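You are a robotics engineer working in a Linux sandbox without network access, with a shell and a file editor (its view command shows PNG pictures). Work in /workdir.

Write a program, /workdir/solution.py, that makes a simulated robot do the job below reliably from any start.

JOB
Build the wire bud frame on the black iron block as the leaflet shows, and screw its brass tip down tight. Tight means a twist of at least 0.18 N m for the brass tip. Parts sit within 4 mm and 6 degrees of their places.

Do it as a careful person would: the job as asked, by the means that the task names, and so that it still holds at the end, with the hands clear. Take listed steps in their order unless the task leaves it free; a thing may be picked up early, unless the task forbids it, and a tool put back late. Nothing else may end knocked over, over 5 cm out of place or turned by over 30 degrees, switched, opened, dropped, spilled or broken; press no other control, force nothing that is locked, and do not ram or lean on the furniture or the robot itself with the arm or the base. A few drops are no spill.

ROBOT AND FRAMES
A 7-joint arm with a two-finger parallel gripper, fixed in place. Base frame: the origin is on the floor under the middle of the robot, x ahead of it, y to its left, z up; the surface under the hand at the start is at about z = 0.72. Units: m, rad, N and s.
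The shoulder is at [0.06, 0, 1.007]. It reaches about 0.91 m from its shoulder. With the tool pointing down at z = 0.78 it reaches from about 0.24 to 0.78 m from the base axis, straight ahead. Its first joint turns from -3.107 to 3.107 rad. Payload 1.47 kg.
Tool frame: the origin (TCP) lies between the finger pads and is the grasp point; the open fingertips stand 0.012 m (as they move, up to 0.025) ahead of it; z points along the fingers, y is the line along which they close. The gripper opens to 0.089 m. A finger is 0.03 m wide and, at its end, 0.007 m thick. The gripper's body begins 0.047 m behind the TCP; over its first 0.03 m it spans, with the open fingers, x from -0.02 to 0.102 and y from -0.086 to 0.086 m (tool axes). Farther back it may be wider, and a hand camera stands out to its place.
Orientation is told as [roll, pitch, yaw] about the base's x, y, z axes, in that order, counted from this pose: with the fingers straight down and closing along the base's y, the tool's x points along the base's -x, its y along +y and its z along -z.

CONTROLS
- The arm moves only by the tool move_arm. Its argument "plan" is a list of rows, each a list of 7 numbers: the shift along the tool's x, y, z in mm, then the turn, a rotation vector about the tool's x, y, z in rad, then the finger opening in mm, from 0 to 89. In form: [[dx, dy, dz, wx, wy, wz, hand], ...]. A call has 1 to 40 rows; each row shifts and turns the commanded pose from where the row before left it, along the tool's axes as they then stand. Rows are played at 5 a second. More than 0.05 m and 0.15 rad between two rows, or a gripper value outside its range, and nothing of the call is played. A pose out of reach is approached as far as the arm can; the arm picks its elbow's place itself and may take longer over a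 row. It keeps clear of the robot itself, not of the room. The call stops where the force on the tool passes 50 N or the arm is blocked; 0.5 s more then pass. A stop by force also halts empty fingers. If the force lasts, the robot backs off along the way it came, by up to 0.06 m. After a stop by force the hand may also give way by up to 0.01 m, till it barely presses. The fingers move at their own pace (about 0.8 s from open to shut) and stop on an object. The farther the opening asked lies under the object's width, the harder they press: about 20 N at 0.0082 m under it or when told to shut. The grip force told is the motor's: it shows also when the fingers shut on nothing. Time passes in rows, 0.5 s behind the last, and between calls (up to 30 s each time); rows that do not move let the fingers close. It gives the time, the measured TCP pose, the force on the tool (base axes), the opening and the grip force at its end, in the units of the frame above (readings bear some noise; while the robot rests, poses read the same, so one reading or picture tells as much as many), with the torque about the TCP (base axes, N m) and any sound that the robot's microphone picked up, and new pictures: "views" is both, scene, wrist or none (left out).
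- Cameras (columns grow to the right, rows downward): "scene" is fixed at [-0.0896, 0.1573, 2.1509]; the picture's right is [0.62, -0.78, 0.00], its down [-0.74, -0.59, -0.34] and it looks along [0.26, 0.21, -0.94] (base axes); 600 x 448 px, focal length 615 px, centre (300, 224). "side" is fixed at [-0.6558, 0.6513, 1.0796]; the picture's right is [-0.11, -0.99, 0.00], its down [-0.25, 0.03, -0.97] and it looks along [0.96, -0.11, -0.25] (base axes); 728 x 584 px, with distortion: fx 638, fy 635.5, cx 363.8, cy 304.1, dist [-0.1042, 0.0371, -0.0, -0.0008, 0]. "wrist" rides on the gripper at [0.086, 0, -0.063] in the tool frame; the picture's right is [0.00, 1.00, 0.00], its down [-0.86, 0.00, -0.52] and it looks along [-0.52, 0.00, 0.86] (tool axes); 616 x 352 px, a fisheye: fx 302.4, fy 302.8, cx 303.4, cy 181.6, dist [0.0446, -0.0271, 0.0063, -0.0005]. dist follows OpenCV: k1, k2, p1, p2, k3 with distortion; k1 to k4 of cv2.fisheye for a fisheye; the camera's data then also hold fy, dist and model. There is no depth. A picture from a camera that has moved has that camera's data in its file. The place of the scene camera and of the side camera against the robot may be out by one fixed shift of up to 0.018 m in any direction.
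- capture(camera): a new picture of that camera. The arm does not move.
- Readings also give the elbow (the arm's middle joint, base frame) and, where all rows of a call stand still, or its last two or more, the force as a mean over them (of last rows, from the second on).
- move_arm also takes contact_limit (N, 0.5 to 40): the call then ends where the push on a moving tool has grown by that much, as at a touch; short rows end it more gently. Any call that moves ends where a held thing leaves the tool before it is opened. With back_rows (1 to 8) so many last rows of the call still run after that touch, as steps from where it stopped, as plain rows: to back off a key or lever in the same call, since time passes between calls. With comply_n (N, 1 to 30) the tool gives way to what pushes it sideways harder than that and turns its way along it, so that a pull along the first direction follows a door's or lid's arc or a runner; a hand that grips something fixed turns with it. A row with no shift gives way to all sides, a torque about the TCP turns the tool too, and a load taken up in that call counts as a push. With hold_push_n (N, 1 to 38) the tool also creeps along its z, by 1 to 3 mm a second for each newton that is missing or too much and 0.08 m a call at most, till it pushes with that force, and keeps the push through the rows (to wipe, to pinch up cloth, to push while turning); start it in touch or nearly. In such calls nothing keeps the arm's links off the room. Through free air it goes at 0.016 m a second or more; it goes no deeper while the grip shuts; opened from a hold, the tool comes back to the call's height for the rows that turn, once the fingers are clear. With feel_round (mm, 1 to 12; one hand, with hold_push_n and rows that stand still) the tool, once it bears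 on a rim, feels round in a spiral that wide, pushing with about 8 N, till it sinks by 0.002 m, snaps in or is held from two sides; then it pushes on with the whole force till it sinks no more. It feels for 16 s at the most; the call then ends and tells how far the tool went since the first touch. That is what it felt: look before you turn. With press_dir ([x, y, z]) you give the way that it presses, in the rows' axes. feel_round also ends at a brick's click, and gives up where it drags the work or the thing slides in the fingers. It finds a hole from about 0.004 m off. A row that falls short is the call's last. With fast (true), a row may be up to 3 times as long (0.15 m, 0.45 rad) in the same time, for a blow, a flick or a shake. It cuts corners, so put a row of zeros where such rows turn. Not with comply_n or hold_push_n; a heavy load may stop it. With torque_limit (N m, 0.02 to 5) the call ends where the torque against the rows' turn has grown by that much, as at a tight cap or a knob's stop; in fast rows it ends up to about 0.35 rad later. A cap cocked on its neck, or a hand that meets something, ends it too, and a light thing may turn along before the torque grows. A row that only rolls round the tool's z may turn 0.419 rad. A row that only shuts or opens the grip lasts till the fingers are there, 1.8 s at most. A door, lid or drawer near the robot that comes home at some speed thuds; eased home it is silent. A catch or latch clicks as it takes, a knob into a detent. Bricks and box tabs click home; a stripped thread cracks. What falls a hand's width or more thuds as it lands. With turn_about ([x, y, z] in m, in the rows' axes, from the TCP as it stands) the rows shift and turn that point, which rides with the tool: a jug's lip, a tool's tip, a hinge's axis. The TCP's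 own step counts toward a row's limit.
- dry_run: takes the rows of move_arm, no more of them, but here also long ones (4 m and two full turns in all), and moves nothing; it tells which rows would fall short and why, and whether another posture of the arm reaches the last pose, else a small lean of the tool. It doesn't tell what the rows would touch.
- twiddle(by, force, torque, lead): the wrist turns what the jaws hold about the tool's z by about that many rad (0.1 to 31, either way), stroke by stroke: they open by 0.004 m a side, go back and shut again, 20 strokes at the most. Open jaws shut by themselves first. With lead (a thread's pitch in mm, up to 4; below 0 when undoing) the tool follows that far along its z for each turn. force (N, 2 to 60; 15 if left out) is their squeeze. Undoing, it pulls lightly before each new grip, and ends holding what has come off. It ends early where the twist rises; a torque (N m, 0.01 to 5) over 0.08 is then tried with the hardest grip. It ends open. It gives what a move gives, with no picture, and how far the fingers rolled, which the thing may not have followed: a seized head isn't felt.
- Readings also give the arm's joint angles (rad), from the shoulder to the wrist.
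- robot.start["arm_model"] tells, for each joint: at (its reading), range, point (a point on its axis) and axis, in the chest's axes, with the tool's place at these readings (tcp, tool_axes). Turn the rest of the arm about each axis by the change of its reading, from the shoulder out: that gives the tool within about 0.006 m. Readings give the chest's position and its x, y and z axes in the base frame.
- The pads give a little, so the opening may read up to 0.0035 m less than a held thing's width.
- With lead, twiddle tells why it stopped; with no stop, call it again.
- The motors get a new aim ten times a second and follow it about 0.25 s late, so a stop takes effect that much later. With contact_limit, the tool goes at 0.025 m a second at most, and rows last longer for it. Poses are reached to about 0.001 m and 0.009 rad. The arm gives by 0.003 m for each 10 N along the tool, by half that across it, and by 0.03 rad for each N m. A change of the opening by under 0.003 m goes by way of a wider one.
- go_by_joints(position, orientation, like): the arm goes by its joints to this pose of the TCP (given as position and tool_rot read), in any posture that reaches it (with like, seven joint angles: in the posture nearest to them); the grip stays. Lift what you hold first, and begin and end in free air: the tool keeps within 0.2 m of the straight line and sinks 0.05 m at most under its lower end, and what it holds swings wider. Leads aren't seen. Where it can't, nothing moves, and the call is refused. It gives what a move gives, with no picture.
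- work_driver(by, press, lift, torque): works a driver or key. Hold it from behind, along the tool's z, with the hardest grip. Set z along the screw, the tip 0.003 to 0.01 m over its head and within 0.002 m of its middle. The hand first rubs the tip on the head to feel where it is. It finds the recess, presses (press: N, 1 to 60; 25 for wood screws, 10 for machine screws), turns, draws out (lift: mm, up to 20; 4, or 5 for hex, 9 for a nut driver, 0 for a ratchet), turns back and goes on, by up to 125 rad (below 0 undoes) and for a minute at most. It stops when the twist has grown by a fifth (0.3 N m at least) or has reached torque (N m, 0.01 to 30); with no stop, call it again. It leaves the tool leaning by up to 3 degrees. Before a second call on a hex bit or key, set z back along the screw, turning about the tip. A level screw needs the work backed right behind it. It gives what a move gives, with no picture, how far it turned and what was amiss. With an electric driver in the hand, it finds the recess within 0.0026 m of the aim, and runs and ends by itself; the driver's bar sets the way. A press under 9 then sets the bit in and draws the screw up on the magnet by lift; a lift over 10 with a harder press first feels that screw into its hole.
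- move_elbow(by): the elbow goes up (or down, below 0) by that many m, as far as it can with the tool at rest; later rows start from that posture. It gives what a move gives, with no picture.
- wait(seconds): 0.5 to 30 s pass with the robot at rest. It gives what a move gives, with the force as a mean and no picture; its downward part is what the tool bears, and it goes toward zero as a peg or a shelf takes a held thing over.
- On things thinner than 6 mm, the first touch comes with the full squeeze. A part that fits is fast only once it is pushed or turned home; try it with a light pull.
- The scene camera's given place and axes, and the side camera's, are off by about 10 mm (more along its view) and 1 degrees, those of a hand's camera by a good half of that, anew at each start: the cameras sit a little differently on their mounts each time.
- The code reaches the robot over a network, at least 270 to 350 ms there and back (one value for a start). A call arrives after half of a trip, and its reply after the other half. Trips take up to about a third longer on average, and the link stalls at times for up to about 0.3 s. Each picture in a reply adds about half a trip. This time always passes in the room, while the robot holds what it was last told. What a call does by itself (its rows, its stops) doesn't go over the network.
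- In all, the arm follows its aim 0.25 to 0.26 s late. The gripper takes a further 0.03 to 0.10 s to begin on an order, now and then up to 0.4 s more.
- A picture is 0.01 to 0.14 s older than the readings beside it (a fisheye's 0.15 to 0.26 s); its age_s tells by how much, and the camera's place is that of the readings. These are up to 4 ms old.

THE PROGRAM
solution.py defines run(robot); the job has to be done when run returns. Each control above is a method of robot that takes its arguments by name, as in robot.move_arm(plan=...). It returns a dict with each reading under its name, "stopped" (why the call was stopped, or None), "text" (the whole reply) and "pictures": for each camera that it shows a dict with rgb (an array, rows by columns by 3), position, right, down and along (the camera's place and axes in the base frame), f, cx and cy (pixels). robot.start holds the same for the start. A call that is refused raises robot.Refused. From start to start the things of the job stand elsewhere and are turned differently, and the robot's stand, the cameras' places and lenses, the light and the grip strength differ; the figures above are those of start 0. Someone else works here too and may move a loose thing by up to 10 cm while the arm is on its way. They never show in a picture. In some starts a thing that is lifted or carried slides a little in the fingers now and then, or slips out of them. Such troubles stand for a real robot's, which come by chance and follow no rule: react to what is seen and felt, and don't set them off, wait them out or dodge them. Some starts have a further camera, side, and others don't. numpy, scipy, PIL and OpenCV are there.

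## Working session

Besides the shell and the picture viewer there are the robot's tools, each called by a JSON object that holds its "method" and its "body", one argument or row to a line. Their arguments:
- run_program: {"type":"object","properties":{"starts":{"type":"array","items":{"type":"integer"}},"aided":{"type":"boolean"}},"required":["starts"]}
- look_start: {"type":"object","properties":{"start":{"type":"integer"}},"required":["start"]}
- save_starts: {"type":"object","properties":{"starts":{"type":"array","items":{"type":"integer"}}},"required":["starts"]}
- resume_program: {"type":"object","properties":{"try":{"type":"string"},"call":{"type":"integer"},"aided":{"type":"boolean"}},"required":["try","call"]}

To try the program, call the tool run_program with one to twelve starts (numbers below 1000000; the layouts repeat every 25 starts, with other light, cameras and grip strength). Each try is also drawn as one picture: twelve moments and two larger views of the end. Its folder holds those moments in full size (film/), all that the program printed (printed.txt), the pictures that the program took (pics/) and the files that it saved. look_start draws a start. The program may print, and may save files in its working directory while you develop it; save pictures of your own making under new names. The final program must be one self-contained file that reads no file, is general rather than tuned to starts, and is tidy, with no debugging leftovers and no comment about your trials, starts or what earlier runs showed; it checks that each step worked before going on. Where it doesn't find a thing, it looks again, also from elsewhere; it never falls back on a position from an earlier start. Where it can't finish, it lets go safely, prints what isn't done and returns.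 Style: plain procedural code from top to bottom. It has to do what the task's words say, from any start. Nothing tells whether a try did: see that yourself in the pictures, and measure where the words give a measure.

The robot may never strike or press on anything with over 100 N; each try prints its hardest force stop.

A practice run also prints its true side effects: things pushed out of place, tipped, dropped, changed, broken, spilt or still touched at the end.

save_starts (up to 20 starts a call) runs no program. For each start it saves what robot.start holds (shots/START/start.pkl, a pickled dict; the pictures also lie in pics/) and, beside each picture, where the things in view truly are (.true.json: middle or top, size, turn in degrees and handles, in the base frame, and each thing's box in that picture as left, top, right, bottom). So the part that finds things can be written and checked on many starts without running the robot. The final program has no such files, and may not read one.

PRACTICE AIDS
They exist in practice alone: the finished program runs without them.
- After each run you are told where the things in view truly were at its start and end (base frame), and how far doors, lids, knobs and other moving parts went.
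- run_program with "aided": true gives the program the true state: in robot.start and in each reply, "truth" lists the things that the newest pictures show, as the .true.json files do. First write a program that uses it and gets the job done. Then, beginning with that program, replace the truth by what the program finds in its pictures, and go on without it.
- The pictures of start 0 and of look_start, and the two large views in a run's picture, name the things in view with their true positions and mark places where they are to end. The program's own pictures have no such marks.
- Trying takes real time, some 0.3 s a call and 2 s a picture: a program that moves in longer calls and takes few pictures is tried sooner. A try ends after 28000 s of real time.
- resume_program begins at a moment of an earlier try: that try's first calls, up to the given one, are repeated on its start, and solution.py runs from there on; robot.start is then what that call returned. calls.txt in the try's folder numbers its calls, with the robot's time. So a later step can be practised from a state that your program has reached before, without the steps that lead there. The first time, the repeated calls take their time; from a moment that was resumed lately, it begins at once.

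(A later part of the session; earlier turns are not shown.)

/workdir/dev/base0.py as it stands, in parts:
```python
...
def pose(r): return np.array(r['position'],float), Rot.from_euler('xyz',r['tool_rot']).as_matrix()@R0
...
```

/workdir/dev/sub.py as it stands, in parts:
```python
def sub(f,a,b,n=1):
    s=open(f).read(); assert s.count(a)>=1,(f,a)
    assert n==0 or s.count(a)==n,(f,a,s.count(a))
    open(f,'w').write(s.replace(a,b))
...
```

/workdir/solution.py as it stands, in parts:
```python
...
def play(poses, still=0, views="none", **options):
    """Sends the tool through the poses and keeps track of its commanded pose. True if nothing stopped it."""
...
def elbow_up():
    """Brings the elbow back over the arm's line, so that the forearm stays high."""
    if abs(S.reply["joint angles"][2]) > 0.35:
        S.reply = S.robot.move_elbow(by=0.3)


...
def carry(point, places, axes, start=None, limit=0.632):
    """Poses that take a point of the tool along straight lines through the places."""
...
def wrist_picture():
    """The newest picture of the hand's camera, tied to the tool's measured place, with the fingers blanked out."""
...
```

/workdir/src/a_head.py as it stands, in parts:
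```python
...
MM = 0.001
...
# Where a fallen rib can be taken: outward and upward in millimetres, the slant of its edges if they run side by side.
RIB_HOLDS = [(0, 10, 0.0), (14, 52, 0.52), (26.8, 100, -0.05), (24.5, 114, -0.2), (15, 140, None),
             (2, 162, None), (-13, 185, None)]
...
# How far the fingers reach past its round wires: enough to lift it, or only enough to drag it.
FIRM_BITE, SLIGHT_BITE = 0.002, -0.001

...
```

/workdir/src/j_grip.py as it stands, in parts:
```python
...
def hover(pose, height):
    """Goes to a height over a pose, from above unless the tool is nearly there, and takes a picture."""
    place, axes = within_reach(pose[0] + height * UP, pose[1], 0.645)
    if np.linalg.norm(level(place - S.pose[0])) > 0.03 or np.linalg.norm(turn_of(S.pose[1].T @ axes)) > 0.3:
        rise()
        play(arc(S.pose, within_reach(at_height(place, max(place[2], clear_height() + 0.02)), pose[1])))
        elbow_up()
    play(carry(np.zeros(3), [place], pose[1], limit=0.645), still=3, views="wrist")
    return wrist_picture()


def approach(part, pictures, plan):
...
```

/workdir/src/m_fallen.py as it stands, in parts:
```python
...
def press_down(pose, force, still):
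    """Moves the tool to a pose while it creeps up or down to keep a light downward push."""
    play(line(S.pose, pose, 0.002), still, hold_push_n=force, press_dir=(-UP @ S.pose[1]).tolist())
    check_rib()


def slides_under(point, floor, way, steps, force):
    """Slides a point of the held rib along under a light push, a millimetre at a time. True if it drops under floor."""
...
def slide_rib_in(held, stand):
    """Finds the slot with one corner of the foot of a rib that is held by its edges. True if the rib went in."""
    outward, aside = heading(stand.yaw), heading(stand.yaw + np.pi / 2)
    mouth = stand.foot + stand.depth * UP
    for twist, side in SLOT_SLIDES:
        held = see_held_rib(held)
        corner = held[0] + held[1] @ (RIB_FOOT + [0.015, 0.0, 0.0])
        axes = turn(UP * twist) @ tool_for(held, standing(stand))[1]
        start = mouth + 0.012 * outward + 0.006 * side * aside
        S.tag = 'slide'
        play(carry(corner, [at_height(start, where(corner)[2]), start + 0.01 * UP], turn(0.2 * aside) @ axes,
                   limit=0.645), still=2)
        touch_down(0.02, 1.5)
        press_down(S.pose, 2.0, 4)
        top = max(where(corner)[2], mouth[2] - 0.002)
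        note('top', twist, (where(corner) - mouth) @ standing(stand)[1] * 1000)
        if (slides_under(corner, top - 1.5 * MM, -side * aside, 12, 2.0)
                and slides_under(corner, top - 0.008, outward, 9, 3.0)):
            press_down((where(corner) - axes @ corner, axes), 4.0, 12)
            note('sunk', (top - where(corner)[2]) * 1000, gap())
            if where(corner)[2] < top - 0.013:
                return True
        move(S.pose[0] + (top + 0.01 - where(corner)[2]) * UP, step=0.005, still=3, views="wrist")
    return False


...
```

```bash
cd /workdir && cat src/k_steps.py src/h_survey.py
```

```text
# ---------------------------------------------------------------- putting a part down to take it anew

def plan_setting(part, held, places, attitudes, heights=(0.03, 0.07, 0.14)):
    """The cheapest way to hold a part at one of the places with one of the tool's axes: cost, place and axes."""
    spots, axes = (np.array(column) for column in zip(*((place, axes) for place in places for axes in attitudes)))
    others = obstacles(part)
    crowded = [crowding(np.linalg.norm((others - place)[:, :2], axis=1).min() - part.radius, 0.03)
               + 20 * ramp(stretch(place + 0.01 * UP, TOOL_DOWN), 0.62, 0.66) if len(places) > 1 else 0.0
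               for place in places]
    pointing = (axes @ held[1][:, 2] * heading(bearing(S.block))).sum(1)
    costs = np.repeat(crowded, len(attitudes)) + 3 * (1 + pointing)
    cost, best = cheapest(costs, lambda some: hindrance(spots[some] - axes[some] @ held[0], axes[some],
                                                        min(89.0, part.width + 12), others, heights))
    note('setting', part.name, cost, spots[best] * 1000, 'roll', lean_and_roll(spots[best], axes[best])[1])
    return cost, spots[best], axes[best]


def all_round(axes, count=24):
    return [turn(UP * 2 * np.pi * step / count) @ axes for step in range(count)]


def put_back_ring(ring, held):
    """Lays a ring on its own place on the board. One that hangs askew is set down on its low edge and hinged flat."""
    pivot, way = np.array([0.0, 0.0, 0.015]), np.array([0.0, 1.0, 0.0])
    if pinched(ring):
        pivot, way = pinch_point(ring, held), np.array([1.0, 0.0, 0.0])
    droop = np.arctan2(np.cross(UP, held[1][:, 2]) @ way, -held[1][2, 2])
    flat = swung(held, pivot, way * droop)
    _, home, axes = plan_setting(ring, flat, [at_home(ring)[0]], all_round(levelled(flat, table_yaw()), 4))
    low = max(placed(*held, ring.points), key=lambda point: point[2])
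    hinge = home + axes @ turn(way * droop) @ (low - held[0])
    slope = np.clip(droop, -0.7, 0.7)
    first = axes @ turn(way * (droop - slope))
    bring(ring, held, hinge + first @ (held[0] - low) + 0.02 * UP, first)
    S.tag = 'hinge'
    touch_down(0.04)
    note('hinge', droop, (where(low) - hinge) * 1000)
    start = where(pivot)
    steps = []
    for share in np.linspace(0, 1, 10):
        grip, _ = swung((start, axes), hinge, axes @ way * slope * share)
        tool = axes @ turn(way * (droop - slope) * (1 - share))
        steps.append((grip - tool @ pivot + 0.001 * UP, tool))
    play(steps, contact_limit=15.0)
    note('hinged', S.reply['stopped'], (where(flat[0]) - home) * 1000)
    let_go(ring, flat)


def put_down(part, held):
    """Puts the cup or the tip on a free part of a board: standing if the grip allows, else on its side."""
    lean = np.arctan2(held[1][0, 2], -held[1][2, 2])
    attitude, height = levelled(held, 0.0), part.half
    if not can_stand(lean):
        attitude, height = upright(0.0) @ turn([0, lean - np.sign(lean) * np.pi / 2, 0]), part.radius
    _, spot, axes = plan_setting(part, held, [on_board(*spot) + height * UP for spot in FREE_SPOTS], all_round(attitude))
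    held = bring(part, held, spot + 0.015 * UP, axes)
    S.tag = 'putdown'
    move(S.pose[0] - (where(held[0])[2] - spot[2] + 0.006) * UP, contact_limit=2.0)
    note('putdown', lean, (where(held[0]) - spot) * 1000)
    let_go(part, held)


# ---------------------------------------------------------------- band, hoops, cup and tip

def seat_of(part):
    return S.block + part.seat * UP


def centre_ring(ring):
    """Takes a ring that sits to one side again where it was let go, and shifts it to the frame's middle."""
    place, axes = S.last_grip
    S.opening = ring.width + 12
    hover(S.last_grip, 0.05)
    S.tag = 'centre'
    play(carry(np.zeros(3), [place], axes, limit=0.645), contact_limit=4.0)
    middle = in_tool(S.poses[ring.name][0])
    if not S.reply["stopped"]:
        fingers(0.0, 3)
        aim(middle, S.block)
    note('centred', gap(), (where(middle) - seat_of(ring)) * 1000, np.array(S.reply['wrist_force']))
    let_go(ring, (middle, axes.T))


def seated(part):
    """Looks at the frame and tells whether a part sits in its place; a wide ring is centred first."""
    for attempt in range(3):
        if not on_frame(part):
            return False
        centre, axes = S.poses[part.name]
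        miss = centre - seat_of(part)
        if np.linalg.norm(miss) > 0.006 or abs(axes[2, 2]) < np.cos(0.07 + 0.001 / part.radius):
            return False
        if not pinched(part) or np.linalg.norm(level(miss)) < 2.5 * MM or attempt == 2:
            return np.linalg.norm(level(miss)) < 0.004
        centre_ring(part)


def lower_ring(ring, held, yaw):
    """Lowers a ring over the frame onto its prongs and lets it go. False if it does not go down."""
    seat = seat_of(ring)
    for _ in range(3):
        top = S.pose
        S.tag = 'lower'
        play(carry(held[0], [at_height(seat, where(held[0])[2]), seat + 0.07 * UP], levelled(held, yaw)), still=2)
        aim(held[0], seat)
        move(S.pose[0] + (seat[2] - 0.001 - where(held[0])[2]) * UP, contact_limit=2.5, views="wrist")
        note('lowered', ring.name, (where(held[0]) - seat) * 1000, S.reply['stopped'] is not None, gap())
        check_grip(ring)
        if where(held[0])[2] < seat[2] + 0.012:
            let_go(ring, held)
            return True
        play(carry(np.zeros(3), [at_height(S.pose[0], top[0][2])], S.pose[1]), still=3, views="wrist")
        held = see_held(ring, held)
    return False


def touch_stud(part, held, offset):
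    """Lowers a part onto the stud, aiming so far off its axis. Gives how high over its seat the part stops."""
    seat = seat_of(part)
    S.tag = 'stud'
    aim(held[0], seat + offset)
    miss = where(held[0]) - seat
    move(S.pose[0] + (seat[2] - 0.004 - where(held[0])[2]) * UP, step=0.002, contact_limit=3.0)
    note('stud', part.name, offset[:2] * 1000, miss[:2] * 1000, where(held[0])[2] * 1000, gap())
    check_grip(part)
    return where(held[0])[2] - seat[2]


def feel_tip(held, yaw):
    """Sets the tip's rim on the stud's end, to learn whether it has slid in the fingers. Gives how it is held."""
    sag = touch_stud(TIP, held, 0.005 * heading(yaw)) - (ROD_HEIGHT + TIP.half - TIP.seat)
    move(S.pose[0] + 0.003 * UP, still=2, views="wrist")
    place, axes = reading()
    middle = held[0] + [0.0, 0.0, sag]
    if sag > 1.5 * MM:
        score, pose = fit_part([wrist_picture()], TIP, (where(middle), np.eye(3)), [0.002, 0.0, 0.0], [0.0] * 3,
                               (place, axes), rounds=4)
        middle = in_tool(pose[0]) if score > 0.4 else middle
    note('feel', sag * 1000, (middle - held[0]) * 1000)
    return middle, held[1]


def onto_stud(part, held, yaw):
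    """Feels for the stud with the cup or the tip; the tip's thread is started. Gives how it then is held, or None."""
    rim = S.block + (ROD_HEIGHT + part.half) * UP
    play(carry(held[0], [rim + 0.012 * UP], levelled(held, yaw), limit=0.64), still=2)
    if part is TIP:
        held = feel_tip(held, yaw)
    for attempt, (across, along) in enumerate(STUD_PROBES):
        height = touch_stud(part, held, (across * heading(yaw) + along * heading(yaw + np.pi / 2)) * MM)
        if height < (0.007 if part is CUP else 0.009) and (part is CUP or start_thread()):
            return held
        move(S.pose[0] + 0.004 * UP, still=2, views="wrist")
        if attempt % 4 == 3:
            held = see_held(part, held)
            play(carry(held[0], [rim + 0.008 * UP], levelled(held, yaw), limit=0.64), still=2)
    return None


def start_thread():
    """Turns the tip on the stud by most of a turn, under a light push. True if it then resists a pull."""
    S.tag = 'start'
    stroke = 0.14 * np.arange(1, 33)[:, None] * UP
    play([swung(S.pose, S.block, -step) for step in stroke], hold_push_n=4.0)
    S.pose = low = reading()
    check_grip(TIP)
    caught = not move(low[0] + 0.009 * UP, step=MM, contact_limit=4.0)
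    note('start', low[0] * 1000, caught, (reading()[0] - low[0]) * 1000)
    if caught:
        move(low[0] + 0.5 * MM * UP)
    else:
        play([swung(S.pose, S.block, step) for step in stroke], still=2)
    return caught


def screw_down():
    """Takes the started tip squarely and turns it until it is tight."""
    fingers(TIP.width + 14)
    play(arc(S.pose, (at_height(S.block, S.pose[0][2]), upright(bearing(S.block)))), still=2)
    aim(np.zeros(3), S.block)
    for _ in range(4):
        S.tag = 'screw'
        S.reply = S.robot.twiddle(by=20.0, force=15.0, torque=TWIST, lead=THREAD_PITCH)
        S.pose, S.opening = reading(), gap()
        note('twiddle', S.reply['text'].splitlines()[-3:], S.pose[0] * 1000)
        if "rose to the torque" in S.reply["text"]:
            return
        if "on nothing" in S.reply["text"]:
            break
    raise Unfinished("the brass tip does not tighten")


def fit_on_frame(part, held):
    """Sets the lifted part in its place. False, with the part still held, if that cannot be done with this grip."""
    seat = seat_of(part)
    yaws = [bearing(seat) - np.pi / 2 + 2.2] if part is TIP else S.yaw + (np.arange(8) + 0.5) * np.pi / 4
    cost, _, axes = plan_setting(part, held, [seat + 0.008 * UP], [levelled(held, yaw) for yaw in yaws], (0.03,))
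    lean = angle_between(held[1][:, 2], -UP)
    if lean > 0.05 if part is TIP else lean > 0.85 or (cost >= BLOCKED and part is not BAND):
        return False
    yaw = angle_of(axes[:, 1])
    held = bring(part, held, S.block + (ROD_HEIGHT + 0.012 + max(part.half, 0.016 * (part in RINGS))) * UP, axes)
    if part in RINGS:
        return angle_between(held[1][:, 2], -UP) < 0.95 and lower_ring(part, held, yaw)
    held = onto_stud(part, held, yaw)
    if held is None:
        return False
    if part is TIP:
        screw_down()
    let_go(part, held)
    return True


def set_part(part):
    """Takes a ring, the cup or the tip to its place on the frame, trying anew where it is lost or badly held."""
    for _ in range(12):
        held = pick(part)
        try:
            held = lift(part, held, S.block)
            if not fit_on_frame(part, held):
                rise()
                (put_back_ring if part in RINGS else put_down)(part, held)
            elif part is CUP or seated(part):
                S.poses[part.name] = seat_of(part), np.eye(3)
                return
            elif part is TIP:
                break
        except Lost:
            note('LOST', part.name, S.reply['text'].splitlines()[-1][:60], S.reply['position'])
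            let_go(part, held)
    raise Unfinished(f"the {part.name} is not in its place")

# ---------------------------------------------------------------- finding the work

def find_block():
    """Looks along the table until the block shows."""
    start = bearing(S.pose[0])
    for attempt, way in enumerate((0.6 * start, 0.0, 0.6, -0.6, 1.2, -1.2, 0.3, -0.3, 0.9, -0.9)):
        target = at_height(SHOULDER + 0.56 * heading(way), 0.75)
        pose = viewpoint(target, 0.44, way, 0.5, 1.08)
        if attempt == 0:
            go_by_joints(*pose)
        picture = look_from(pose)
        score, block, yaw = spot_block(picture, target, 0.45)
        if score > 0.1:
            picture = look_from(viewpoint(block, 0.42, bearing(block), 0.35, 1.05))
            score, S.block, S.yaw = spot_block(picture, block, 0.15)
            if score > 0.15:
                return picture
    raise Unfinished("the iron block was not found")


def block_views(twist):
    """Poses all round the block, two of them leaning, from which the camera's mount can be told."""
    way = bearing(S.block)
    poses = []
    for yaw, slant, lean in ((2.3, 0.3, 0), (1.1, 0.55, 0.4), (0, 0.1, 0), (-1.1, 0.55, -0.4), (-2.3, 0.3, 0)):
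        place, axes = viewpoint(S.block, 0.36 + 0.1 * abs(lean), way + yaw + twist, slant, 1.02)
        swing = turn(heading(way) * lean)
        poses.append((S.block + swing @ (place - S.block), swing @ axes))
    return poses


def find_board(picture, side):
    """Finds one parts board roughly, and gives a picture taken from above it."""
    score, centre, yaw = spot_board(picture, side)
    if score < 0.3:
        centre, yaw = S.block + side * 0.28 * heading(bearing(S.block) + np.pi / 2), bearing(S.block)
    for distance in (0.38, 0.44, 0.40, 0.48, 0.38):
        picture = look_from(viewpoint(centre, distance, yaw, 0.3, 1.02))
        score, found, turned = spot_board(picture, side)
        if score > 0.5 and np.linalg.norm(found - centre) < 0.04:
            return picture
        if score > 0.2:
            centre, yaw = found, turned
    raise Unfinished("a parts board was not found")


def measure_board(side, picture=None):
    """Notes the place of a parts board and of its holders, from a picture of it or from new ones."""
    centre, yaw = spot_board(picture, side)[1:] if picture else S.boards[side]
    for twist in (0.0, 0.2, -0.2, 0.5):
        picture = picture or look_from(viewpoint(centre, 0.38, yaw + twist, 0.3, clear_height()))
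        found, turned, agreeing = fit_board(picture, *spot_board(picture, side)[1:])
        note('board', side, found * 1000, np.degrees(turned), agreeing)
        if agreeing >= 60:
            S.boards[side] = found, turned
            for holder in S.holders:
                if holder.side == side:
                    holder.foot, holder.yaw = on_board(side, *holder.spot), turned
            return
        picture = None
    raise Unfinished("a parts board could not be measured")


def survey():
    """Finds the block, the two boards and the leaflet, and how the hand's camera sits on its mount."""
    move(at_height(S.pose[0], max(S.pose[0][2], 1.13)))
    first = find_block()
    left = find_board(first, 1)
    pictures = [first, left] + [look_from(pose) for pose in block_views(0.0)]
    right = find_board(first, -1)
    pictures.append(right)
    for twist in (0.4, -0.4, None):
        count, scatter = fit_mount(pictures)
        note('mount', count, scatter, S.mount * 1000, S.block * 1000, np.degrees(S.yaw))
        if count >= 30 and scatter < 0.4:
            break
        if twist is None:
            raise Unfinished("the block's slots could not be measured")
        pictures = [look_from(pose) for pose in block_views(twist)]
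    ways = sorted(S.yaw + np.arange(8) * np.pi / 4, key=lambda way: wrap(way - bearing(S.block)))
    S.slots = [SimpleNamespace(foot=S.block + SLOT_MIDDLE * heading(way) - SLOT_DEPTH * UP, yaw=way, depth=SLOT_DEPTH,
                               filled=False) for pair in zip(ways[4:], ways[3::-1]) for way in pair]
    S.holders = [SimpleNamespace(side=side, spot=spot, depth=HOLDER_HEIGHT - BOARD_HEIGHT, filled=True)
                 for spot in HOLDERS for side in (1, -1)]
    measure_board(1, left)
    measure_board(-1, right)
    S.poses = {ring.name: at_home(ring) for ring in RINGS}
    score, S.leaflet = spot_leaflet(pictures)
    note('leaflet', score, S.leaflet[0] * 1000, np.degrees(S.leaflet[1]))
    if score < 0.3:
        S.leaflet = (on_table(0.115, 0.05), table_yaw())


def at_home(ring):
    height = BOARD_HEIGHT if ring is BAND else RAIL_HEIGHT
    return at_height(on_board(*ring.home), table_height() + height + ring.half), np.eye(3)


def on_board(side, outward, inward):
    """The point of a board that lies so far from its middle, away from the robot and toward the block."""
    centre, yaw = S.boards[side]
    return centre + outward * heading(yaw) - side * inward * heading(yaw + np.pi / 2)
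```

```bash
cd /workdir && cp -r src src_v4 && cat dev/sub.py && cat dev/dbg.py && python3 - <<'E'
exec(open('dev/sub.py').read())
sub('src/a_head.py',"RIB_HOLDS = [(0, 10, 0.0),","RIB_HOLDS = [(0, 4, 0.0),")
sub('src/a_head.py',"FIRM_BITE, SLIGHT_BITE = 0.002, -0.001","FIRM_BITE, SLIGHT_BITE = 0.004, -0.001")
sub('src/m_fallen.py',"""        if (slides_under(corner, top - 1.5 * MM, -side * aside, 12, 2.0)
                and slides_under(corner, top - 0.008, outward, 9, 3.0)):
            press_down(""","""        if slides_under(corner, top - 1.5 * MM, -side * aside, 12, 2.0):
            slides_under(corner, top - 0.011, outward, 10, 3.0)
            press_down(""")
sub('src/j_grip.py',"""        elbow_up()
    play(carry(np.zeros(3), [place], pose[1], limit=0.645), still=3, views="wrist")
    return wrist_picture()""","""        elbow_up()
    play(carry(np.zeros(3), [place], pose[1], limit=0.645))
    elbow_up()
    play([], 3, views="wrist")
    return wrist_picture()""")
E
./mk.sh src/z_run.py && wc -l solution.py
```

```text
def sub(f,a,b,n=1):
    s=open(f).read(); assert s.count(a)>=1,(f,a)
    assert n==0 or s.count(a)==n,(f,a,s.count(a))
    open(f,'w').write(s.replace(a,b))
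def subdef(f,name,new):
    import re
    s=open(f).read(); m=re.search(r'^def '+name+r'\(.*?(?=^\n\n|\Z)',s,re.S|re.M); assert m,(f,name)
    open(f,'w').write(s[:m.start()]+new.lstrip('\n')+s[m.end():])

import pickle as _pk
class Rec:
    def __init__(s, robot):
        s.r = robot; s.start = robot.start; s.Refused = robot.Refused; s.log = []; s.notes = []
    def __getattr__(s, n):
        f = getattr(s.r, n)
        def g(**kw):
            r = f(**kw); d = dict(r); d['call'] = (n, kw); d['tag'] = getattr(S, 'tag', None)
            import sys
            fr = sys._getframe(1); st = []
            while fr and fr.f_code.co_name != 'run' and len(st) < 8:
                st.append(fr.f_code.co_name); fr = fr.f_back
            d['stack'] = st
            d['state'] = {k: _cp.deepcopy(v) for k, v in vars(S).items() if k not in ('robot', 'reply')}
            s.log.append(d); return r
        return g
import copy as _cp
def note(*a):
    S.robot.notes.append(f"[{len(S.robot.log)}|{S.reply['time_s']:.0f}] " + ' '.join(np.array2string(x, precision=2, suppress_small=True) if isinstance(x, np.ndarray) else f'{x:.3f}' if isinstance(x, float) else str(x) for x in a))
_run = run
def run(robot):
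    R = Rec(robot)
    try:
        _run(R)
    except Exception:
        import traceback; t = traceback.format_exc(); R.notes.append(t); print(t[-400:])
    _pk.dump(R.log, open('log.pkl', 'wb')); open('notes.txt', 'w').write('\n'.join(R.notes) + '\n')
2356 solution.py
```

{"method": "run_program", "body": {
  "starts": [200,201,202,203,204,205,206,207,208,209,210,211]
}}

```text
start 200: the program ran to its end; ended at 987 s after 352 calls; force stops 0; side effects: none; picture: runs/034_start200/film.png
truly, at the start (base frame, m): iron block middle [0.286, 0.505, 0.848], turned -48.0 degrees; wire rib middle [0.159, 0.568, 0.846], turned 44.0 degrees; wire rib middle [0.13, 0.598, 0.846], turned 44.0 degrees; wire rib middle [0.101, 0.629, 0.846], turned 44.0 degrees; wire rib middle [0.072, 0.659, 0.846], turned 44.0 degrees; wire rib middle [0.346, 0.391, 0.846], turned 45.0 degrees; wire rib middle [0.375, 0.362, 0.846], turned 45.0 degrees; wire rib middle [0.405, 0.332, 0.846], turned 45.0 degrees; wire rib middle [0.435, 0.302, 0.846], turned 45.0 degrees; woven wire band middle [-0.003, 0.749, 0.74], turned -46.0 degrees; large twisted hoop middle [0.523, 0.225, 0.744], turned -45.0 degrees; small twisted hoop middle [-0.003, 0.749, 0.744], turned -46.0 degrees; crown cup middle [0.666, 0.132, 0.731], turned 139.0 degrees; brass tip middle [0.415, 0.17, 0.742], turned -37.0 degrees; parts board middle [0.059, 0.684, 0.733], turned -46.0 degrees
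truly, at the end (base frame, m): iron block middle [0.286, 0.505, 0.848], turned -48.0 degrees; wire rib middle [0.289, 0.56, 0.843], turned 87.0 degrees; wire rib middle [0.249, 0.546, 0.843], turned 132.0 degrees; wire rib middle [0.231, 0.508, 0.843], turned 177.0 degrees; wire rib middle [0.244, 0.469, 0.843], turned -138.0 degrees; wire rib middle [0.327, 0.542, 0.843], turned 42.0 degrees; wire rib middle [0.341, 0.501, 0.843], turned -3.0 degrees; wire rib middle [0.323, 0.464, 0.843], turned -48.0 degrees; wire rib middle [0.284, 0.45, 0.843], turned -93.0 degrees; woven wire band middle [0.287, 0.504, 0.813], turned -44.0 degrees; large twisted hoop middle [0.286, 0.505, 0.871], turned -13.0 degrees; small twisted hoop middle [0.285, 0.503, 0.916], turned -61.0 degrees; crown cup middle [0.286, 0.506, 0.955], turned 154.0 degrees; brass tip middle [0.286, 0.505, 0.984], turned 98.0 degrees; leaflet middle [0.42, 0.733, 0.853], turned -37.0 degrees
The frame is built and its tip is tight.

start 201: the program ran to its end; ended at 1084 s after 363 calls; force stops 0; side effects: none; picture: runs/034_start201/film.png
truly, at the start (base frame, m): iron block middle [0.463, 0.337, 0.848], turned -54.0 degrees; wire rib middle [0.348, 0.447, 0.846], turned 44.0 degrees; wire rib middle [0.319, 0.477, 0.846], turned 44.0 degrees; wire rib middle [0.29, 0.507, 0.846], turned 44.0 degrees; wire rib middle [0.261, 0.537, 0.846], turned 44.0 degrees; wire rib middle [0.57, 0.233, 0.846], turned 43.0 degrees; wire rib middle [0.599, 0.202, 0.846], turned 43.0 degrees; wire rib middle [0.627, 0.171, 0.846], turned 43.0 degrees; wire rib middle [0.656, 0.14, 0.846], turned 43.0 degrees; woven wire band middle [0.184, 0.627, 0.74], turned -46.0 degrees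; large twisted hoop middle [0.741, 0.061, 0.744], turned -47.0 degrees; small twisted hoop middle [0.184, 0.627, 0.744], turned -46.0 degrees; crown cup middle [0.734, 0.068, 0.74], turned -47.0 degrees; brass tip middle [0.751, 0.338, 0.738], turned -162.0 degrees; long piece of binding wire middle [0.469, 0.533, 0.721]; parts board middle [0.687, 0.119, 0.733], turned -47.0 degrees
truly, at the end (base frame, m): iron block middle [0.463, 0.337, 0.848], turned -54.0 degrees; wire rib middle [0.473, 0.391, 0.843], turned 81.0 degrees; wire rib middle [0.43, 0.381, 0.843], turned 126.0 degrees; wire rib middle [0.409, 0.348, 0.843], turned 171.0 degrees; wire rib middle [0.419, 0.304, 0.843], turned -144.0 degrees; wire rib middle [0.507, 0.37, 0.843], turned 36.0 degrees; wire rib middle [0.517, 0.328, 0.843], turned -9.0 degrees; wire rib middle [0.495, 0.292, 0.843], turned -54.0 degrees; wire rib middle [0.455, 0.283, 0.843], turned -100.0 degrees; woven wire band middle [0.463, 0.336, 0.813], turned -75.0 degrees; large twisted hoop middle [0.465, 0.338, 0.871], turned -14.0 degrees; small twisted hoop middle [0.46, 0.339, 0.916], turned -47.0 degrees; crown cup middle [0.463, 0.338, 0.955], turned -12.0 degrees; brass tip middle [0.463, 0.337, 0.984], turned 139.0 degrees; leaflet middle [0.613, 0.593, 0.853], turned -50.0 degrees
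truly, parts that move: straight wire end tip turns from 0 (shut) to 178 (open) degrees: -0 at the start, -0 to -0 on the way, -0 at the end
The frame is built and its tip is tight.

start 202: the program ran to its end; ended at 993 s after 321 calls; force stops 0; side effects: none; picture: runs/034_start202/film.png
truly, at the start (base frame, m): iron block middle [0.661, -0.025, 0.848], turned -83.0 degrees; wire rib middle [0.625, 0.106, 0.846], turned 0.0 degrees; wire rib middle [0.625, 0.148, 0.846], turned 0.0 degrees; wire rib middle [0.625, 0.19, 0.846], turned 0.0 degrees; wire rib middle [0.625, 0.232, 0.846], turned 0.0 degrees; wire rib middle [0.615, -0.155, 0.846], turned 2.0 degrees; wire rib middle [0.617, -0.197, 0.846], turned 2.0 degrees; wire rib middle [0.618, -0.239, 0.846], turned 2.0 degrees; wire rib middle [0.62, -0.281, 0.846], turned 2.0 degrees; woven wire band middle [0.633, 0.349, 0.74], turned -90.0 degrees; large twisted hoop middle [0.632, -0.397, 0.744], turned -88.0 degrees; small twisted hoop middle [0.633, 0.349, 0.744], turned -90.0 degrees; crown cup middle [0.524, -0.596, 0.731], turned 3.0 degrees; brass tip middle [0.581, -0.525, 0.742], turned 103.0 degrees; parts board middle [0.629, -0.317, 0.733], turned -88.0 degrees
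truly, at the end (base frame, m): iron block middle [0.661, -0.025, 0.848], turned -83.0 degrees; wire rib middle [0.716, -0.021, 0.843], turned 7.0 degrees; wire rib middle [0.698, 0.017, 0.843], turned 52.0 degrees; wire rib middle [0.658, 0.03, 0.843], turned 97.0 degrees; wire rib middle [0.62, 0.011, 0.843], turned 142.0 degrees; wire rib middle [0.705, -0.058, 0.843], turned -38.0 degrees; wire rib middle [0.668, -0.079, 0.843], turned -84.0 degrees; wire rib middle [0.627, -0.068, 0.843], turned -128.0 degrees; wire rib middle [0.607, -0.033, 0.843], turned -173.0 degrees; woven wire band middle [0.662, -0.026, 0.813], turned -101.0 degrees; large twisted hoop middle [0.662, -0.025, 0.871], turned -95.0 degrees; small twisted hoop middle [0.663, -0.022, 0.916], turned -122.0 degrees; crown cup middle [0.662, -0.025, 0.955], turned 12.0 degrees; brass tip middle [0.661, -0.025, 0.984], turned -24.0 degrees; leaflet middle [0.9, 0.0, 0.853], turned -86.0 degrees
truly, parts that move: straight wire end turns from 0 (shut) to 178 (open) degrees: -0 at the start, -0 to -0 on the way, -0 at the end; straight wire end tip turns from 0 (shut) to 178 (open) degrees: -0 at the start, -0 to -0 on the way, -0 at the end
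The frame is built and its tip is tight.

start 203: the program ran to its end; ended at 883 s after 281 calls; force stops 0; side effects: none; picture: runs/034_start203/film.png
truly, at the start (base frame, m): iron block middle [0.298, 0.452, 0.848], turned -138.0 degrees; wire rib middle [0.23, 0.587, 0.846], turned 45.0 degrees; wire rib middle [0.2, 0.616, 0.846], turned 45.0 degrees; wire rib middle [0.171, 0.646, 0.846], turned 45.0 degrees; wire rib middle [0.141, 0.676, 0.846], turned 45.0 degrees; wire rib middle [0.41, 0.385, 0.846], turned 45.0 degrees; wire rib middle [0.44, 0.355, 0.846], turned 45.0 degrees; wire rib middle [0.469, 0.325, 0.846], turned 45.0 degrees; wire rib middle [0.499, 0.295, 0.846], turned 45.0 degrees; woven wire band middle [0.064, 0.765, 0.74], turned -45.0 degrees; large twisted hoop middle [0.587, 0.218, 0.744], turned -45.0 degrees; small twisted hoop middle [0.064, 0.765, 0.744], turned -45.0 degrees; crown cup middle [0.507, 0.455, 0.738], turned 151.0 degrees; brass tip middle [0.763, 0.152, 0.738], turned 43.0 degrees
truly, at the end (base frame, m): iron block middle [0.298, 0.452, 0.848], turned -138.0 degrees; wire rib middle [0.303, 0.506, 0.843], turned 86.0 degrees; wire rib middle [0.264, 0.494, 0.843], turned 131.0 degrees; wire rib middle [0.244, 0.458, 0.843], turned 177.0 degrees; wire rib middle [0.258, 0.414, 0.843], turned -138.0 degrees; wire rib middle [0.338, 0.49, 0.843], turned 42.0 degrees; wire rib middle [0.353, 0.448, 0.843], turned -4.0 degrees; wire rib middle [0.333, 0.409, 0.843], turned -48.0 degrees; wire rib middle [0.295, 0.397, 0.843], turned -94.0 degrees; woven wire band middle [0.3, 0.452, 0.813], turned -81.0 degrees; large twisted hoop middle [0.298, 0.451, 0.871], turned -13.0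 degrees; small twisted hoop middle [0.298, 0.45, 0.916], turned -50.0 degrees; crown cup middle [0.298, 0.451, 0.955], turned -179.0 degrees; brass tip middle [0.298, 0.452, 0.984], turned -18.0 degrees
The frame is built and its tip is tight.

start 204: the program ran to its end; ended at 827 s after 263 calls; force stops 0; side effects: none; picture: runs/034_start204/film.png
truly, at the start (base frame, m): iron block middle [0.594, 0.02, 0.848], turned -90.0 degrees; wire rib middle [0.551, 0.169, 0.846], turned -2.0 degrees; wire rib middle [0.553, 0.211, 0.846], turned -2.0 degrees; wire rib middle [0.554, 0.253, 0.846], turned -2.0 degrees; wire rib middle [0.556, 0.295, 0.846], turned -2.0 degrees; wire rib middle [0.563, -0.11, 0.846], turned -1.0 degrees; wire rib middle [0.563, -0.152, 0.846], turned -1.0 degrees; wire rib middle [0.562, -0.194, 0.846], turned -1.0 degrees; wire rib middle [0.561, -0.236, 0.846], turned -1.0 degrees; woven wire band middle [0.568, 0.412, 0.74], turned -92.0 degrees; large twisted hoop middle [0.567, -0.352, 0.744], turned -91.0 degrees; small twisted hoop middle [0.568, 0.412, 0.744], turned -92.0 degrees; crown cup middle [0.58, -0.528, 0.731], turned -71.0 degrees; brass tip middle [0.46, -0.533, 0.738], turned 49.0 degrees; parts board middle [0.568, -0.272, 0.733], turned -91.0 degrees
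truly, at the end (base frame, m): iron block middle [0.594, 0.02, 0.848], turned -90.0 degrees; wire rib middle [0.633, 0.059, 0.843], turned 45.0 degrees; wire rib middle [0.594, 0.075, 0.843], turned 90.0 degrees; wire rib middle [0.558, 0.061, 0.843], turned 135.0 degrees; wire rib middle [0.539, 0.019, 0.843], turned -179.0 degrees; wire rib middle [0.649, 0.02, 0.843], turned 0.0 degrees; wire rib middle [0.634, -0.019, 0.843], turned -45.0 degrees; wire rib middle [0.594, -0.035, 0.843], turned -90.0 degrees; wire rib middle [0.557, -0.021, 0.843], turned -135.0 degrees; woven wire band middle [0.595, 0.02, 0.813], turned -113.0 degrees; large twisted hoop middle [0.595, 0.021, 0.871], turned -58.0 degrees; small twisted hoop middle [0.593, 0.018, 0.916], turned -93.0 degrees; crown cup middle [0.594, 0.02, 0.955], turned -42.0 degrees; brass tip middle [0.594, 0.02, 0.984], turned -55.0 degrees; leaflet middle [0.855, 0.056, 0.853], turned -92.0 degrees
truly, parts that move: straight wire end tip turns from 0 (shut) to 178 (open) degrees: -0 at the start, -0 to -0 on the way, -0 at the end
The frame is built and its tip is tight.

start 205: the program ran to its end; ended at 860 s after 266 calls; force stops 0; side effects: none; picture: runs/034_start205/film.png
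truly, at the start (base frame, m): iron block middle [0.632, 0.023, 0.848], turned -1.0 degrees; wire rib middle [0.668, 0.157, 0.846], turned 3.0 degrees; wire rib middle [0.665, 0.199, 0.846], turned 3.0 degrees; wire rib middle [0.663, 0.241, 0.846], turned 3.0 degrees; wire rib middle [0.66, 0.283, 0.846], turned 3.0 degrees; wire rib middle [0.665, -0.115, 0.846], turned 1.0 degrees; wire rib middle [0.666, -0.157, 0.846], turned 1.0 degrees; wire rib middle [0.666, -0.199, 0.846], turned 1.0 degrees; wire rib middle [0.667, -0.241, 0.846], turned 1.0 degrees; woven wire band middle [0.661, 0.401, 0.74], turned -87.0 degrees; large twisted hoop middle [0.676, -0.358, 0.744], turned -89.0 degrees; small twisted hoop middle [0.661, 0.401, 0.744], turned -87.0 degrees; crown cup middle [0.769, -0.118, 0.74], turned 49.0 degrees; brass tip middle [0.59, -0.134, 0.747], turned 97.0 degrees; parts board middle [0.667, 0.311, 0.733], turned -87.0 degrees
truly, at the end (base frame, m): iron block middle [0.632, 0.023, 0.848], turned -1.0 degrees; wire rib middle [0.672, 0.061, 0.843], turned 44.0 degrees; wire rib middle [0.633, 0.079, 0.843], turned 89.0 degrees; wire rib middle [0.595, 0.064, 0.843], turned 134.0 degrees; wire rib middle [0.577, 0.023, 0.843], turned 179.0 degrees; wire rib middle [0.687, 0.022, 0.843], turned -1.0 degrees; wire rib middle [0.67, -0.016, 0.843], turned -46.0 degrees; wire rib middle [0.63, -0.031, 0.843], turned -91.0 degrees; wire rib middle [0.592, -0.014, 0.843], turned -136.0 degrees; woven wire band middle [0.631, 0.025, 0.813], turned -112.0 degrees; large twisted hoop middle [0.631, 0.023, 0.871], turned -61.0 degrees; small twisted hoop middle [0.631, 0.024, 0.916], turned -127.0 degrees; crown cup middle [0.633, 0.023, 0.955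], turned 18.0 degrees; brass tip middle [0.632, 0.023, 0.984], turned -21.0 degrees; leaflet middle [0.939, 0.064, 0.853], turned -95.0 degrees
truly, parts that move: straight wire end tip turns from 0 (shut) to 178 (open) degrees: -0 at the start, -0 to -0 on the way, -0 at the end
The frame is built and its tip is tight.

start 206: the program ran to its end; ended at 994 s after 315 calls; force stops 0; side effects: none; picture: runs/034_start206/film.png
truly, at the start (base frame, m): iron block middle [0.518, 0.4, 0.848], turned -32.0 degrees; wire rib middle [0.395, 0.477, 0.846], turned 47.0 degrees; wire rib middle [0.365, 0.506, 0.846], turned 47.0 degrees; wire rib middle [0.334, 0.535, 0.846], turned 47.0 degrees; wire rib middle [0.303, 0.564, 0.846], turned 47.0 degrees; wire rib middle [0.596, 0.258, 0.846], turned 46.0 degrees; wire rib middle [0.626, 0.229, 0.846], turned 46.0 degrees; wire rib middle [0.656, 0.2, 0.846], turned 46.0 degrees; wire rib middle [0.686, 0.17, 0.846], turned 46.0 degrees; woven wire band middle [0.223, 0.65, 0.74], turned -43.0 degrees; large twisted hoop middle [0.775, 0.095, 0.744], turned -44.0 degrees; small twisted hoop middle [0.223, 0.65, 0.744], turned -43.0 degrees; crown cup middle [0.464, 0.26, 0.731], turned 168.0 degrees; brass tip middle [0.731, 0.315, 0.733], turned 139.0 degrees
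truly, at the end (base frame, m): iron block middle [0.518, 0.4, 0.848], turned -32.0 degrees; wire rib middle [0.548, 0.446, 0.843], turned 58.0 degrees; wire rib middle [0.506, 0.454, 0.843], turned 103.0 degrees; wire rib middle [0.471, 0.429, 0.843], turned 148.0 degrees; wire rib middle [0.464, 0.391, 0.843], turned -167.0 degrees; wire rib middle [0.572, 0.41, 0.843], turned 13.0 degrees; wire rib middle [0.565, 0.371, 0.843], turned -32.0 degrees; wire rib middle [0.53, 0.346, 0.843], turned -77.0 degrees; wire rib middle [0.491, 0.352, 0.843], turned -122.0 degrees; woven wire band middle [0.518, 0.399, 0.813], turned -44.0 degrees; large twisted hoop middle [0.518, 0.399, 0.871], turned -42.0 degrees; small twisted hoop middle [0.517, 0.398, 0.916], turned -26.0 degrees; crown cup middle [0.518, 0.4, 0.955], turned -144.0 degrees; brass tip middle [0.518, 0.4, 0.984], turned -59.0 degrees; leaflet middle [0.668, 0.629, 0.853], turned -50.0 degrees
truly, parts that move: straight wire end tip turns from 0 (shut) to 178 (open) degrees: -0 at the start, -0 to -0 on the way, -0 at the end
The frame is built and its tip is tight.

start 207: the program ran to its end; ended at 967 s after 322 calls; force stops 0; side effects: none; picture: runs/034_start207/film.png
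truly, at the start (base frame, m): iron block middle [0.656, -0.031, 0.848], turned -96.0 degrees; wire rib middle [0.621, 0.106, 0.846], turned 0.0 degrees; wire rib middle [0.621, 0.148, 0.846], turned 0.0 degrees; wire rib middle [0.621, 0.19, 0.846], turned 0.0 degrees; wire rib middle [0.621, 0.232, 0.846], turned 0.0 degrees; wire rib middle [0.621, -0.168, 0.846], turned 0.0 degrees; wire rib middle [0.621, -0.21, 0.846], turned 0.0 degrees; wire rib middle [0.621, -0.252, 0.846], turned 0.0 degrees; wire rib middle [0.621, -0.294, 0.846], turned 0.0 degrees; woven wire band middle [0.629, 0.35, 0.74], turned -90.0 degrees; large twisted hoop middle [0.629, -0.41, 0.744], turned -90.0 degrees; small twisted hoop middle [0.629, 0.35, 0.744], turned -90.0 degrees; crown cup middle [0.599, -0.588, 0.731], turned 56.0 degrees; brass tip middle [0.591, -0.513, 0.747], turned 5.0 degrees; parts board middle [0.629, -0.33, 0.733], turned -90.0 degrees
truly, at the end (base frame, m): iron block middle [0.656, -0.031, 0.848], turned -96.0 degrees; wire rib middle [0.699, 0.004, 0.843], turned 39.0 degrees; wire rib middle [0.662, 0.024, 0.843], turned 84.0 degrees; wire rib middle [0.623, 0.013, 0.843], turned 129.0 degrees; wire rib middle [0.602, -0.024, 0.843], turned 174.0 degrees; wire rib middle [0.711, -0.036, 0.843], turned -5.0 degrees; wire rib middle [0.691, -0.073, 0.843], turned -51.0 degrees; wire rib middle [0.65, -0.085, 0.843], turned -96.0 degrees; wire rib middle [0.615, -0.067, 0.843], turned -141.0 degrees; woven wire band middle [0.656, -0.029, 0.813], turned -111.0 degrees; large twisted hoop middle [0.657, -0.029, 0.871], turned -64.0 degrees; small twisted hoop middle [0.653, -0.031, 0.916], turned -134.0 degrees; crown cup middle [0.656, -0.03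, 0.955], turned 76.0 degrees; brass tip middle [0.656, -0.031, 0.984], turned -121.0 degrees; leaflet middle [0.87, 0.012, 0.853], turned -91.0 degrees
truly, parts that move: straight wire end turns from 0 (shut) to 178 (open) degrees: -0 at the start, -0 to -0 on the way, -0 at the end; straight wire end tip turns from 0 (shut) to 178 (open) degrees: -0 at the start, -0 to -0 on the way, -0 at the end
The frame is built and its tip is tight.

start 208: the program ran to its end; ended at 924 s after 293 calls; force stops 0; side effects: none; picture: runs/034_start208/film.png
truly, at the start (base frame, m): iron block middle [0.561, 0.388, 0.848], turned -48.0 degrees; wire rib middle [0.419, 0.432, 0.846], turned 42.0 degrees; wire rib middle [0.391, 0.463, 0.846], turned 42.0 degrees; wire rib middle [0.363, 0.494, 0.846], turned 42.0 degrees; wire rib middle [0.335, 0.525, 0.846], turned 42.0 degrees; wire rib middle [0.628, 0.25, 0.846], turned 45.0 degrees; wire rib middle [0.658, 0.22, 0.846], turned 45.0 degrees; wire rib middle [0.688, 0.19, 0.846], turned 45.0 degrees; wire rib middle [0.718, 0.161, 0.846], turned 45.0 degrees; woven wire band middle [0.262, 0.618, 0.74], turned -48.0 degrees; large twisted hoop middle [0.805, 0.084, 0.744], turned -45.0 degrees; small twisted hoop middle [0.262, 0.618, 0.744], turned -48.0 degrees; crown cup middle [0.539, 0.215, 0.736], turned 118.0 degrees; brass tip middle [0.882, -0.057, 0.738], turned 109.0 degrees; parts board middle [0.322, 0.551, 0.733], turned -48.0 degrees; long piece of binding wire middle [0.54, 0.533, 0.721]
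truly, at the end (base frame, m): iron block middle [0.561, 0.388, 0.848], turned -48.0 degrees; wire rib middle [0.602, 0.426, 0.843], turned 42.0 degrees; wire rib middle [0.562, 0.443, 0.843], turned 87.0 degrees; wire rib middle [0.526, 0.43, 0.843], turned 132.0 degrees; wire rib middle [0.506, 0.393, 0.843], turned 177.0 degrees; wire rib middle [0.616, 0.387, 0.843], turned -3.0 degrees; wire rib middle [0.597, 0.346, 0.843], turned -48.0 degrees; wire rib middle [0.56, 0.333, 0.843], turned -93.0 degrees; wire rib middle [0.521, 0.35, 0.843], turned -138.0 degrees; woven wire band middle [0.561, 0.389, 0.813], turned -62.0 degrees; large twisted hoop middle [0.563, 0.389, 0.871], turned -13.0 degrees; small twisted hoop middle [0.561, 0.389, 0.916], turned -42.0 degrees; crown cup middle [0.561, 0.388, 0.955], turned 156.0 degrees; brass tip middle [0.561, 0.388, 0.984], turned 169.0 degrees; leaflet middle [0.713, 0.588, 0.853], turned -44.0 degrees
truly, parts that move: straight wire end turns from 0 (shut) to 178 (open) degrees: -0 at the start, -0 to -0 on the way, -0 at the end; straight wire end tip turns from 0 (shut) to 178 (open) degrees: -0 at the start, -0 to -0 on the way, -0 at the end
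The frame is built and its tip is tight.

start 209: the program ran to its end; ended at 930 s after 314 calls; force stops 0; side effects: none; picture: runs/034_start209/film.png
truly, at the start (base frame, m): iron block middle [0.393, 0.474, 0.848], turned -38.0 degrees; wire rib middle [0.276, 0.584, 0.846], turned 46.0 degrees; wire rib middle [0.246, 0.614, 0.846], turned 46.0 degrees; wire rib middle [0.215, 0.643, 0.846], turned 46.0 degrees; wire rib middle [0.185, 0.672, 0.846], turned 46.0 degrees; wire rib middle [0.487, 0.391, 0.846], turned 45.0 degrees; wire rib middle [0.517, 0.362, 0.846], turned 45.0 degrees; wire rib middle [0.546, 0.332, 0.846], turned 45.0 degrees; wire rib middle [0.576, 0.302, 0.846], turned 45.0 degrees; woven wire band middle [0.106, 0.759, 0.74], turned -44.0 degrees; large twisted hoop middle [0.664, 0.225, 0.744], turned -45.0 degrees; small twisted hoop middle [0.106, 0.759, 0.744], turned -44.0 degrees; crown cup middle [0.519, 0.198, 0.735], turned 129.0 degrees; brass tip middle [0.567, 0.141, 0.738], turned 134.0 degrees; parts board middle [0.607, 0.282, 0.733], turned -45.0 degrees
truly, at the end (base frame, m): iron block middle [0.393, 0.474, 0.848], turned -38.0 degrees; wire rib middle [0.388, 0.529, 0.843], turned 97.0 degrees; wire rib middle [0.351, 0.51, 0.843], turned 142.0 degrees; wire rib middle [0.338, 0.471, 0.843], turned -173.0 degrees; wire rib middle [0.361, 0.43, 0.843], turned -129.0 degrees; wire rib middle [0.427, 0.518, 0.843], turned 52.0 degrees; wire rib middle [0.448, 0.481, 0.843], turned 7.0 degrees; wire rib middle [0.438, 0.442, 0.843], turned -38.0 degrees; wire rib middle [0.401, 0.419, 0.843], turned -83.0 degrees; woven wire band middle [0.392, 0.473, 0.813], turned -70.0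 degrees; large twisted hoop middle [0.392, 0.476, 0.871], turned -52.0 degrees; small twisted hoop middle [0.394, 0.473, 0.916], turned -40.0 degrees; crown cup middle [0.393, 0.475, 0.955], turned -180.0 degrees; brass tip middle [0.393, 0.474, 0.984], turned -92.0 degrees
The frame is built and its tip is tight.

start 210: the program ran to its end; ended at 877 s after 268 calls; force stops 0; side effects: none; picture: runs/034_start210/film.png
truly, at the start (base frame, m): iron block middle [0.571, 0.017, 0.848], turned -16.0 degrees; wire rib middle [0.567, 0.16, 0.846], turned -2.0 degrees; wire rib middle [0.568, 0.202, 0.846], turned -2.0 degrees; wire rib middle [0.57, 0.244, 0.846], turned -2.0 degrees; wire rib middle [0.571, 0.286, 0.846], turned -2.0 degrees; wire rib middle [0.578, -0.142, 0.846], turned -2.0 degrees; wire rib middle [0.577, -0.184, 0.846], turned -2.0 degrees; wire rib middle [0.575, -0.226, 0.846], turned -2.0 degrees; wire rib middle [0.574, -0.268, 0.846], turned -2.0 degrees; woven wire band middle [0.584, 0.403, 0.74], turned -92.0 degrees; large twisted hoop middle [0.578, -0.385, 0.744], turned -92.0 degrees; small twisted hoop middle [0.584, 0.403, 0.744], turned -92.0 degrees; crown cup middle [0.569, -0.511, 0.736], turned -64.0 degrees; brass tip middle [0.504, -0.181, 0.747], turned 171.0 degrees; parts board middle [0.581, -0.305, 0.733], turned -92.0 degrees; wire S-hook middle [0.76, -0.26, 0.722], turned 25.0 degrees
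truly, at the end (base frame, m): iron block middle [0.571, 0.017, 0.848], turned -16.0 degrees; wire rib middle [0.619, 0.044, 0.843], turned 29.0 degrees; wire rib middle [0.586, 0.07, 0.843], turned 74.0 degrees; wire rib middle [0.547, 0.066, 0.843], turned 119.0 degrees; wire rib middle [0.518, 0.032, 0.843], turned 165.0 degrees; wire rib middle [0.624, 0.002, 0.843], turned -16.0 degrees; wire rib middle [0.598, -0.031, 0.843], turned -61.0 degrees; wire rib middle [0.555, -0.036, 0.843], turned -106.0 degrees; wire rib middle [0.524, -0.012, 0.843], turned -151.0 degrees; woven wire band middle [0.57, 0.018, 0.813], turned -129.0 degrees; large twisted hoop middle [0.572, 0.018, 0.871], turned -74.0 degrees; small twisted hoop middle [0.572, 0.017, 0.916], turned -109.0 degrees; crown cup middle [0.571, 0.017, 0.955], turned -59.0 degrees; brass tip middle [0.571, 0.017, 0.984], turned 61.0 degrees; leaflet middle [0.863, 0.09, 0.853], turned -81.0 degrees
truly, parts that move: long hooked wire end middle turns from 0 (shut) to 178 (open) degrees: 0 at the start, 0 to 0 on the way, 0 at the end; long hooked wire end tip turns from 0 (shut) to 178 (open) degrees: 0 at the start, 0 to 0 on the way, 0 at the end
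The frame is built and its tip is tight.

start 211: the program ran to its end; ended at 949 s after 316 calls; force stops 0; side effects: none; picture: runs/034_start211/film.png
truly, at the start (base frame, m): iron block middle [0.395, 0.419, 0.848], turned -38.0 degrees; wire rib middle [0.293, 0.514, 0.846], turned 45.0 degrees; wire rib middle [0.264, 0.544, 0.846], turned 45.0 degrees; wire rib middle [0.234, 0.574, 0.846], turned 45.0 degrees; wire rib middle [0.204, 0.603, 0.846], turned 45.0 degrees; wire rib middle [0.487, 0.321, 0.846], turned 45.0 degrees; wire rib middle [0.517, 0.291, 0.846], turned 45.0 degrees; wire rib middle [0.546, 0.261, 0.846], turned 45.0 degrees; wire rib middle [0.576, 0.231, 0.846], turned 45.0 degrees; woven wire band middle [0.127, 0.692, 0.74], turned -45.0 degrees; large twisted hoop middle [0.664, 0.155, 0.744], turned -45.0 degrees; small twisted hoop middle [0.127, 0.692, 0.744], turned -45.0 degrees; crown cup middle [0.721, 0.013, 0.731], turned 58.0 degrees; brass tip middle [0.66, 0.351, 0.738], turned -93.0 degrees; parts board middle [0.607, 0.211, 0.733], turned -45.0 degrees; long piece of binding wire middle [0.399, 0.603, 0.721]
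truly, at the end (base frame, m): iron block middle [0.395, 0.419, 0.848], turned -38.0 degrees; wire rib middle [0.426, 0.464, 0.843], turned 52.0 degrees; wire rib middle [0.386, 0.474, 0.843], turned 98.0 degrees; wire rib middle [0.35, 0.452, 0.843], turned 143.0 degrees; wire rib middle [0.34, 0.414, 0.843], turned -172.0 degrees; wire rib middle [0.45, 0.428, 0.843], turned 8.0 degrees; wire rib middle [0.44, 0.388, 0.843], turned -38.0 degrees; wire rib middle [0.402, 0.365, 0.843], turned -82.0 degrees; wire rib middle [0.364, 0.374, 0.843], turned -128.0 degrees; woven wire band middle [0.393, 0.419, 0.813], turned -61.0 degrees; large twisted hoop middle [0.395, 0.422, 0.871], turned -47.0 degrees; small twisted hoop middle [0.395, 0.419, 0.916], turned -37.0 degrees; crown cup middle [0.395, 0.419, 0.955], turned 53.0 degrees; brass tip middle [0.395, 0.419, 0.984], turned 1.0 degrees; leaflet middle [0.571, 0.668, 0.853], turned -35.0 degrees
truly, parts that move: straight wire end tip turns from 0 (shut) to 178 (open) degrees: -0 at the start, -0 to -0 on the way, -0 at the end
The frame is built and its tip is tight.
```

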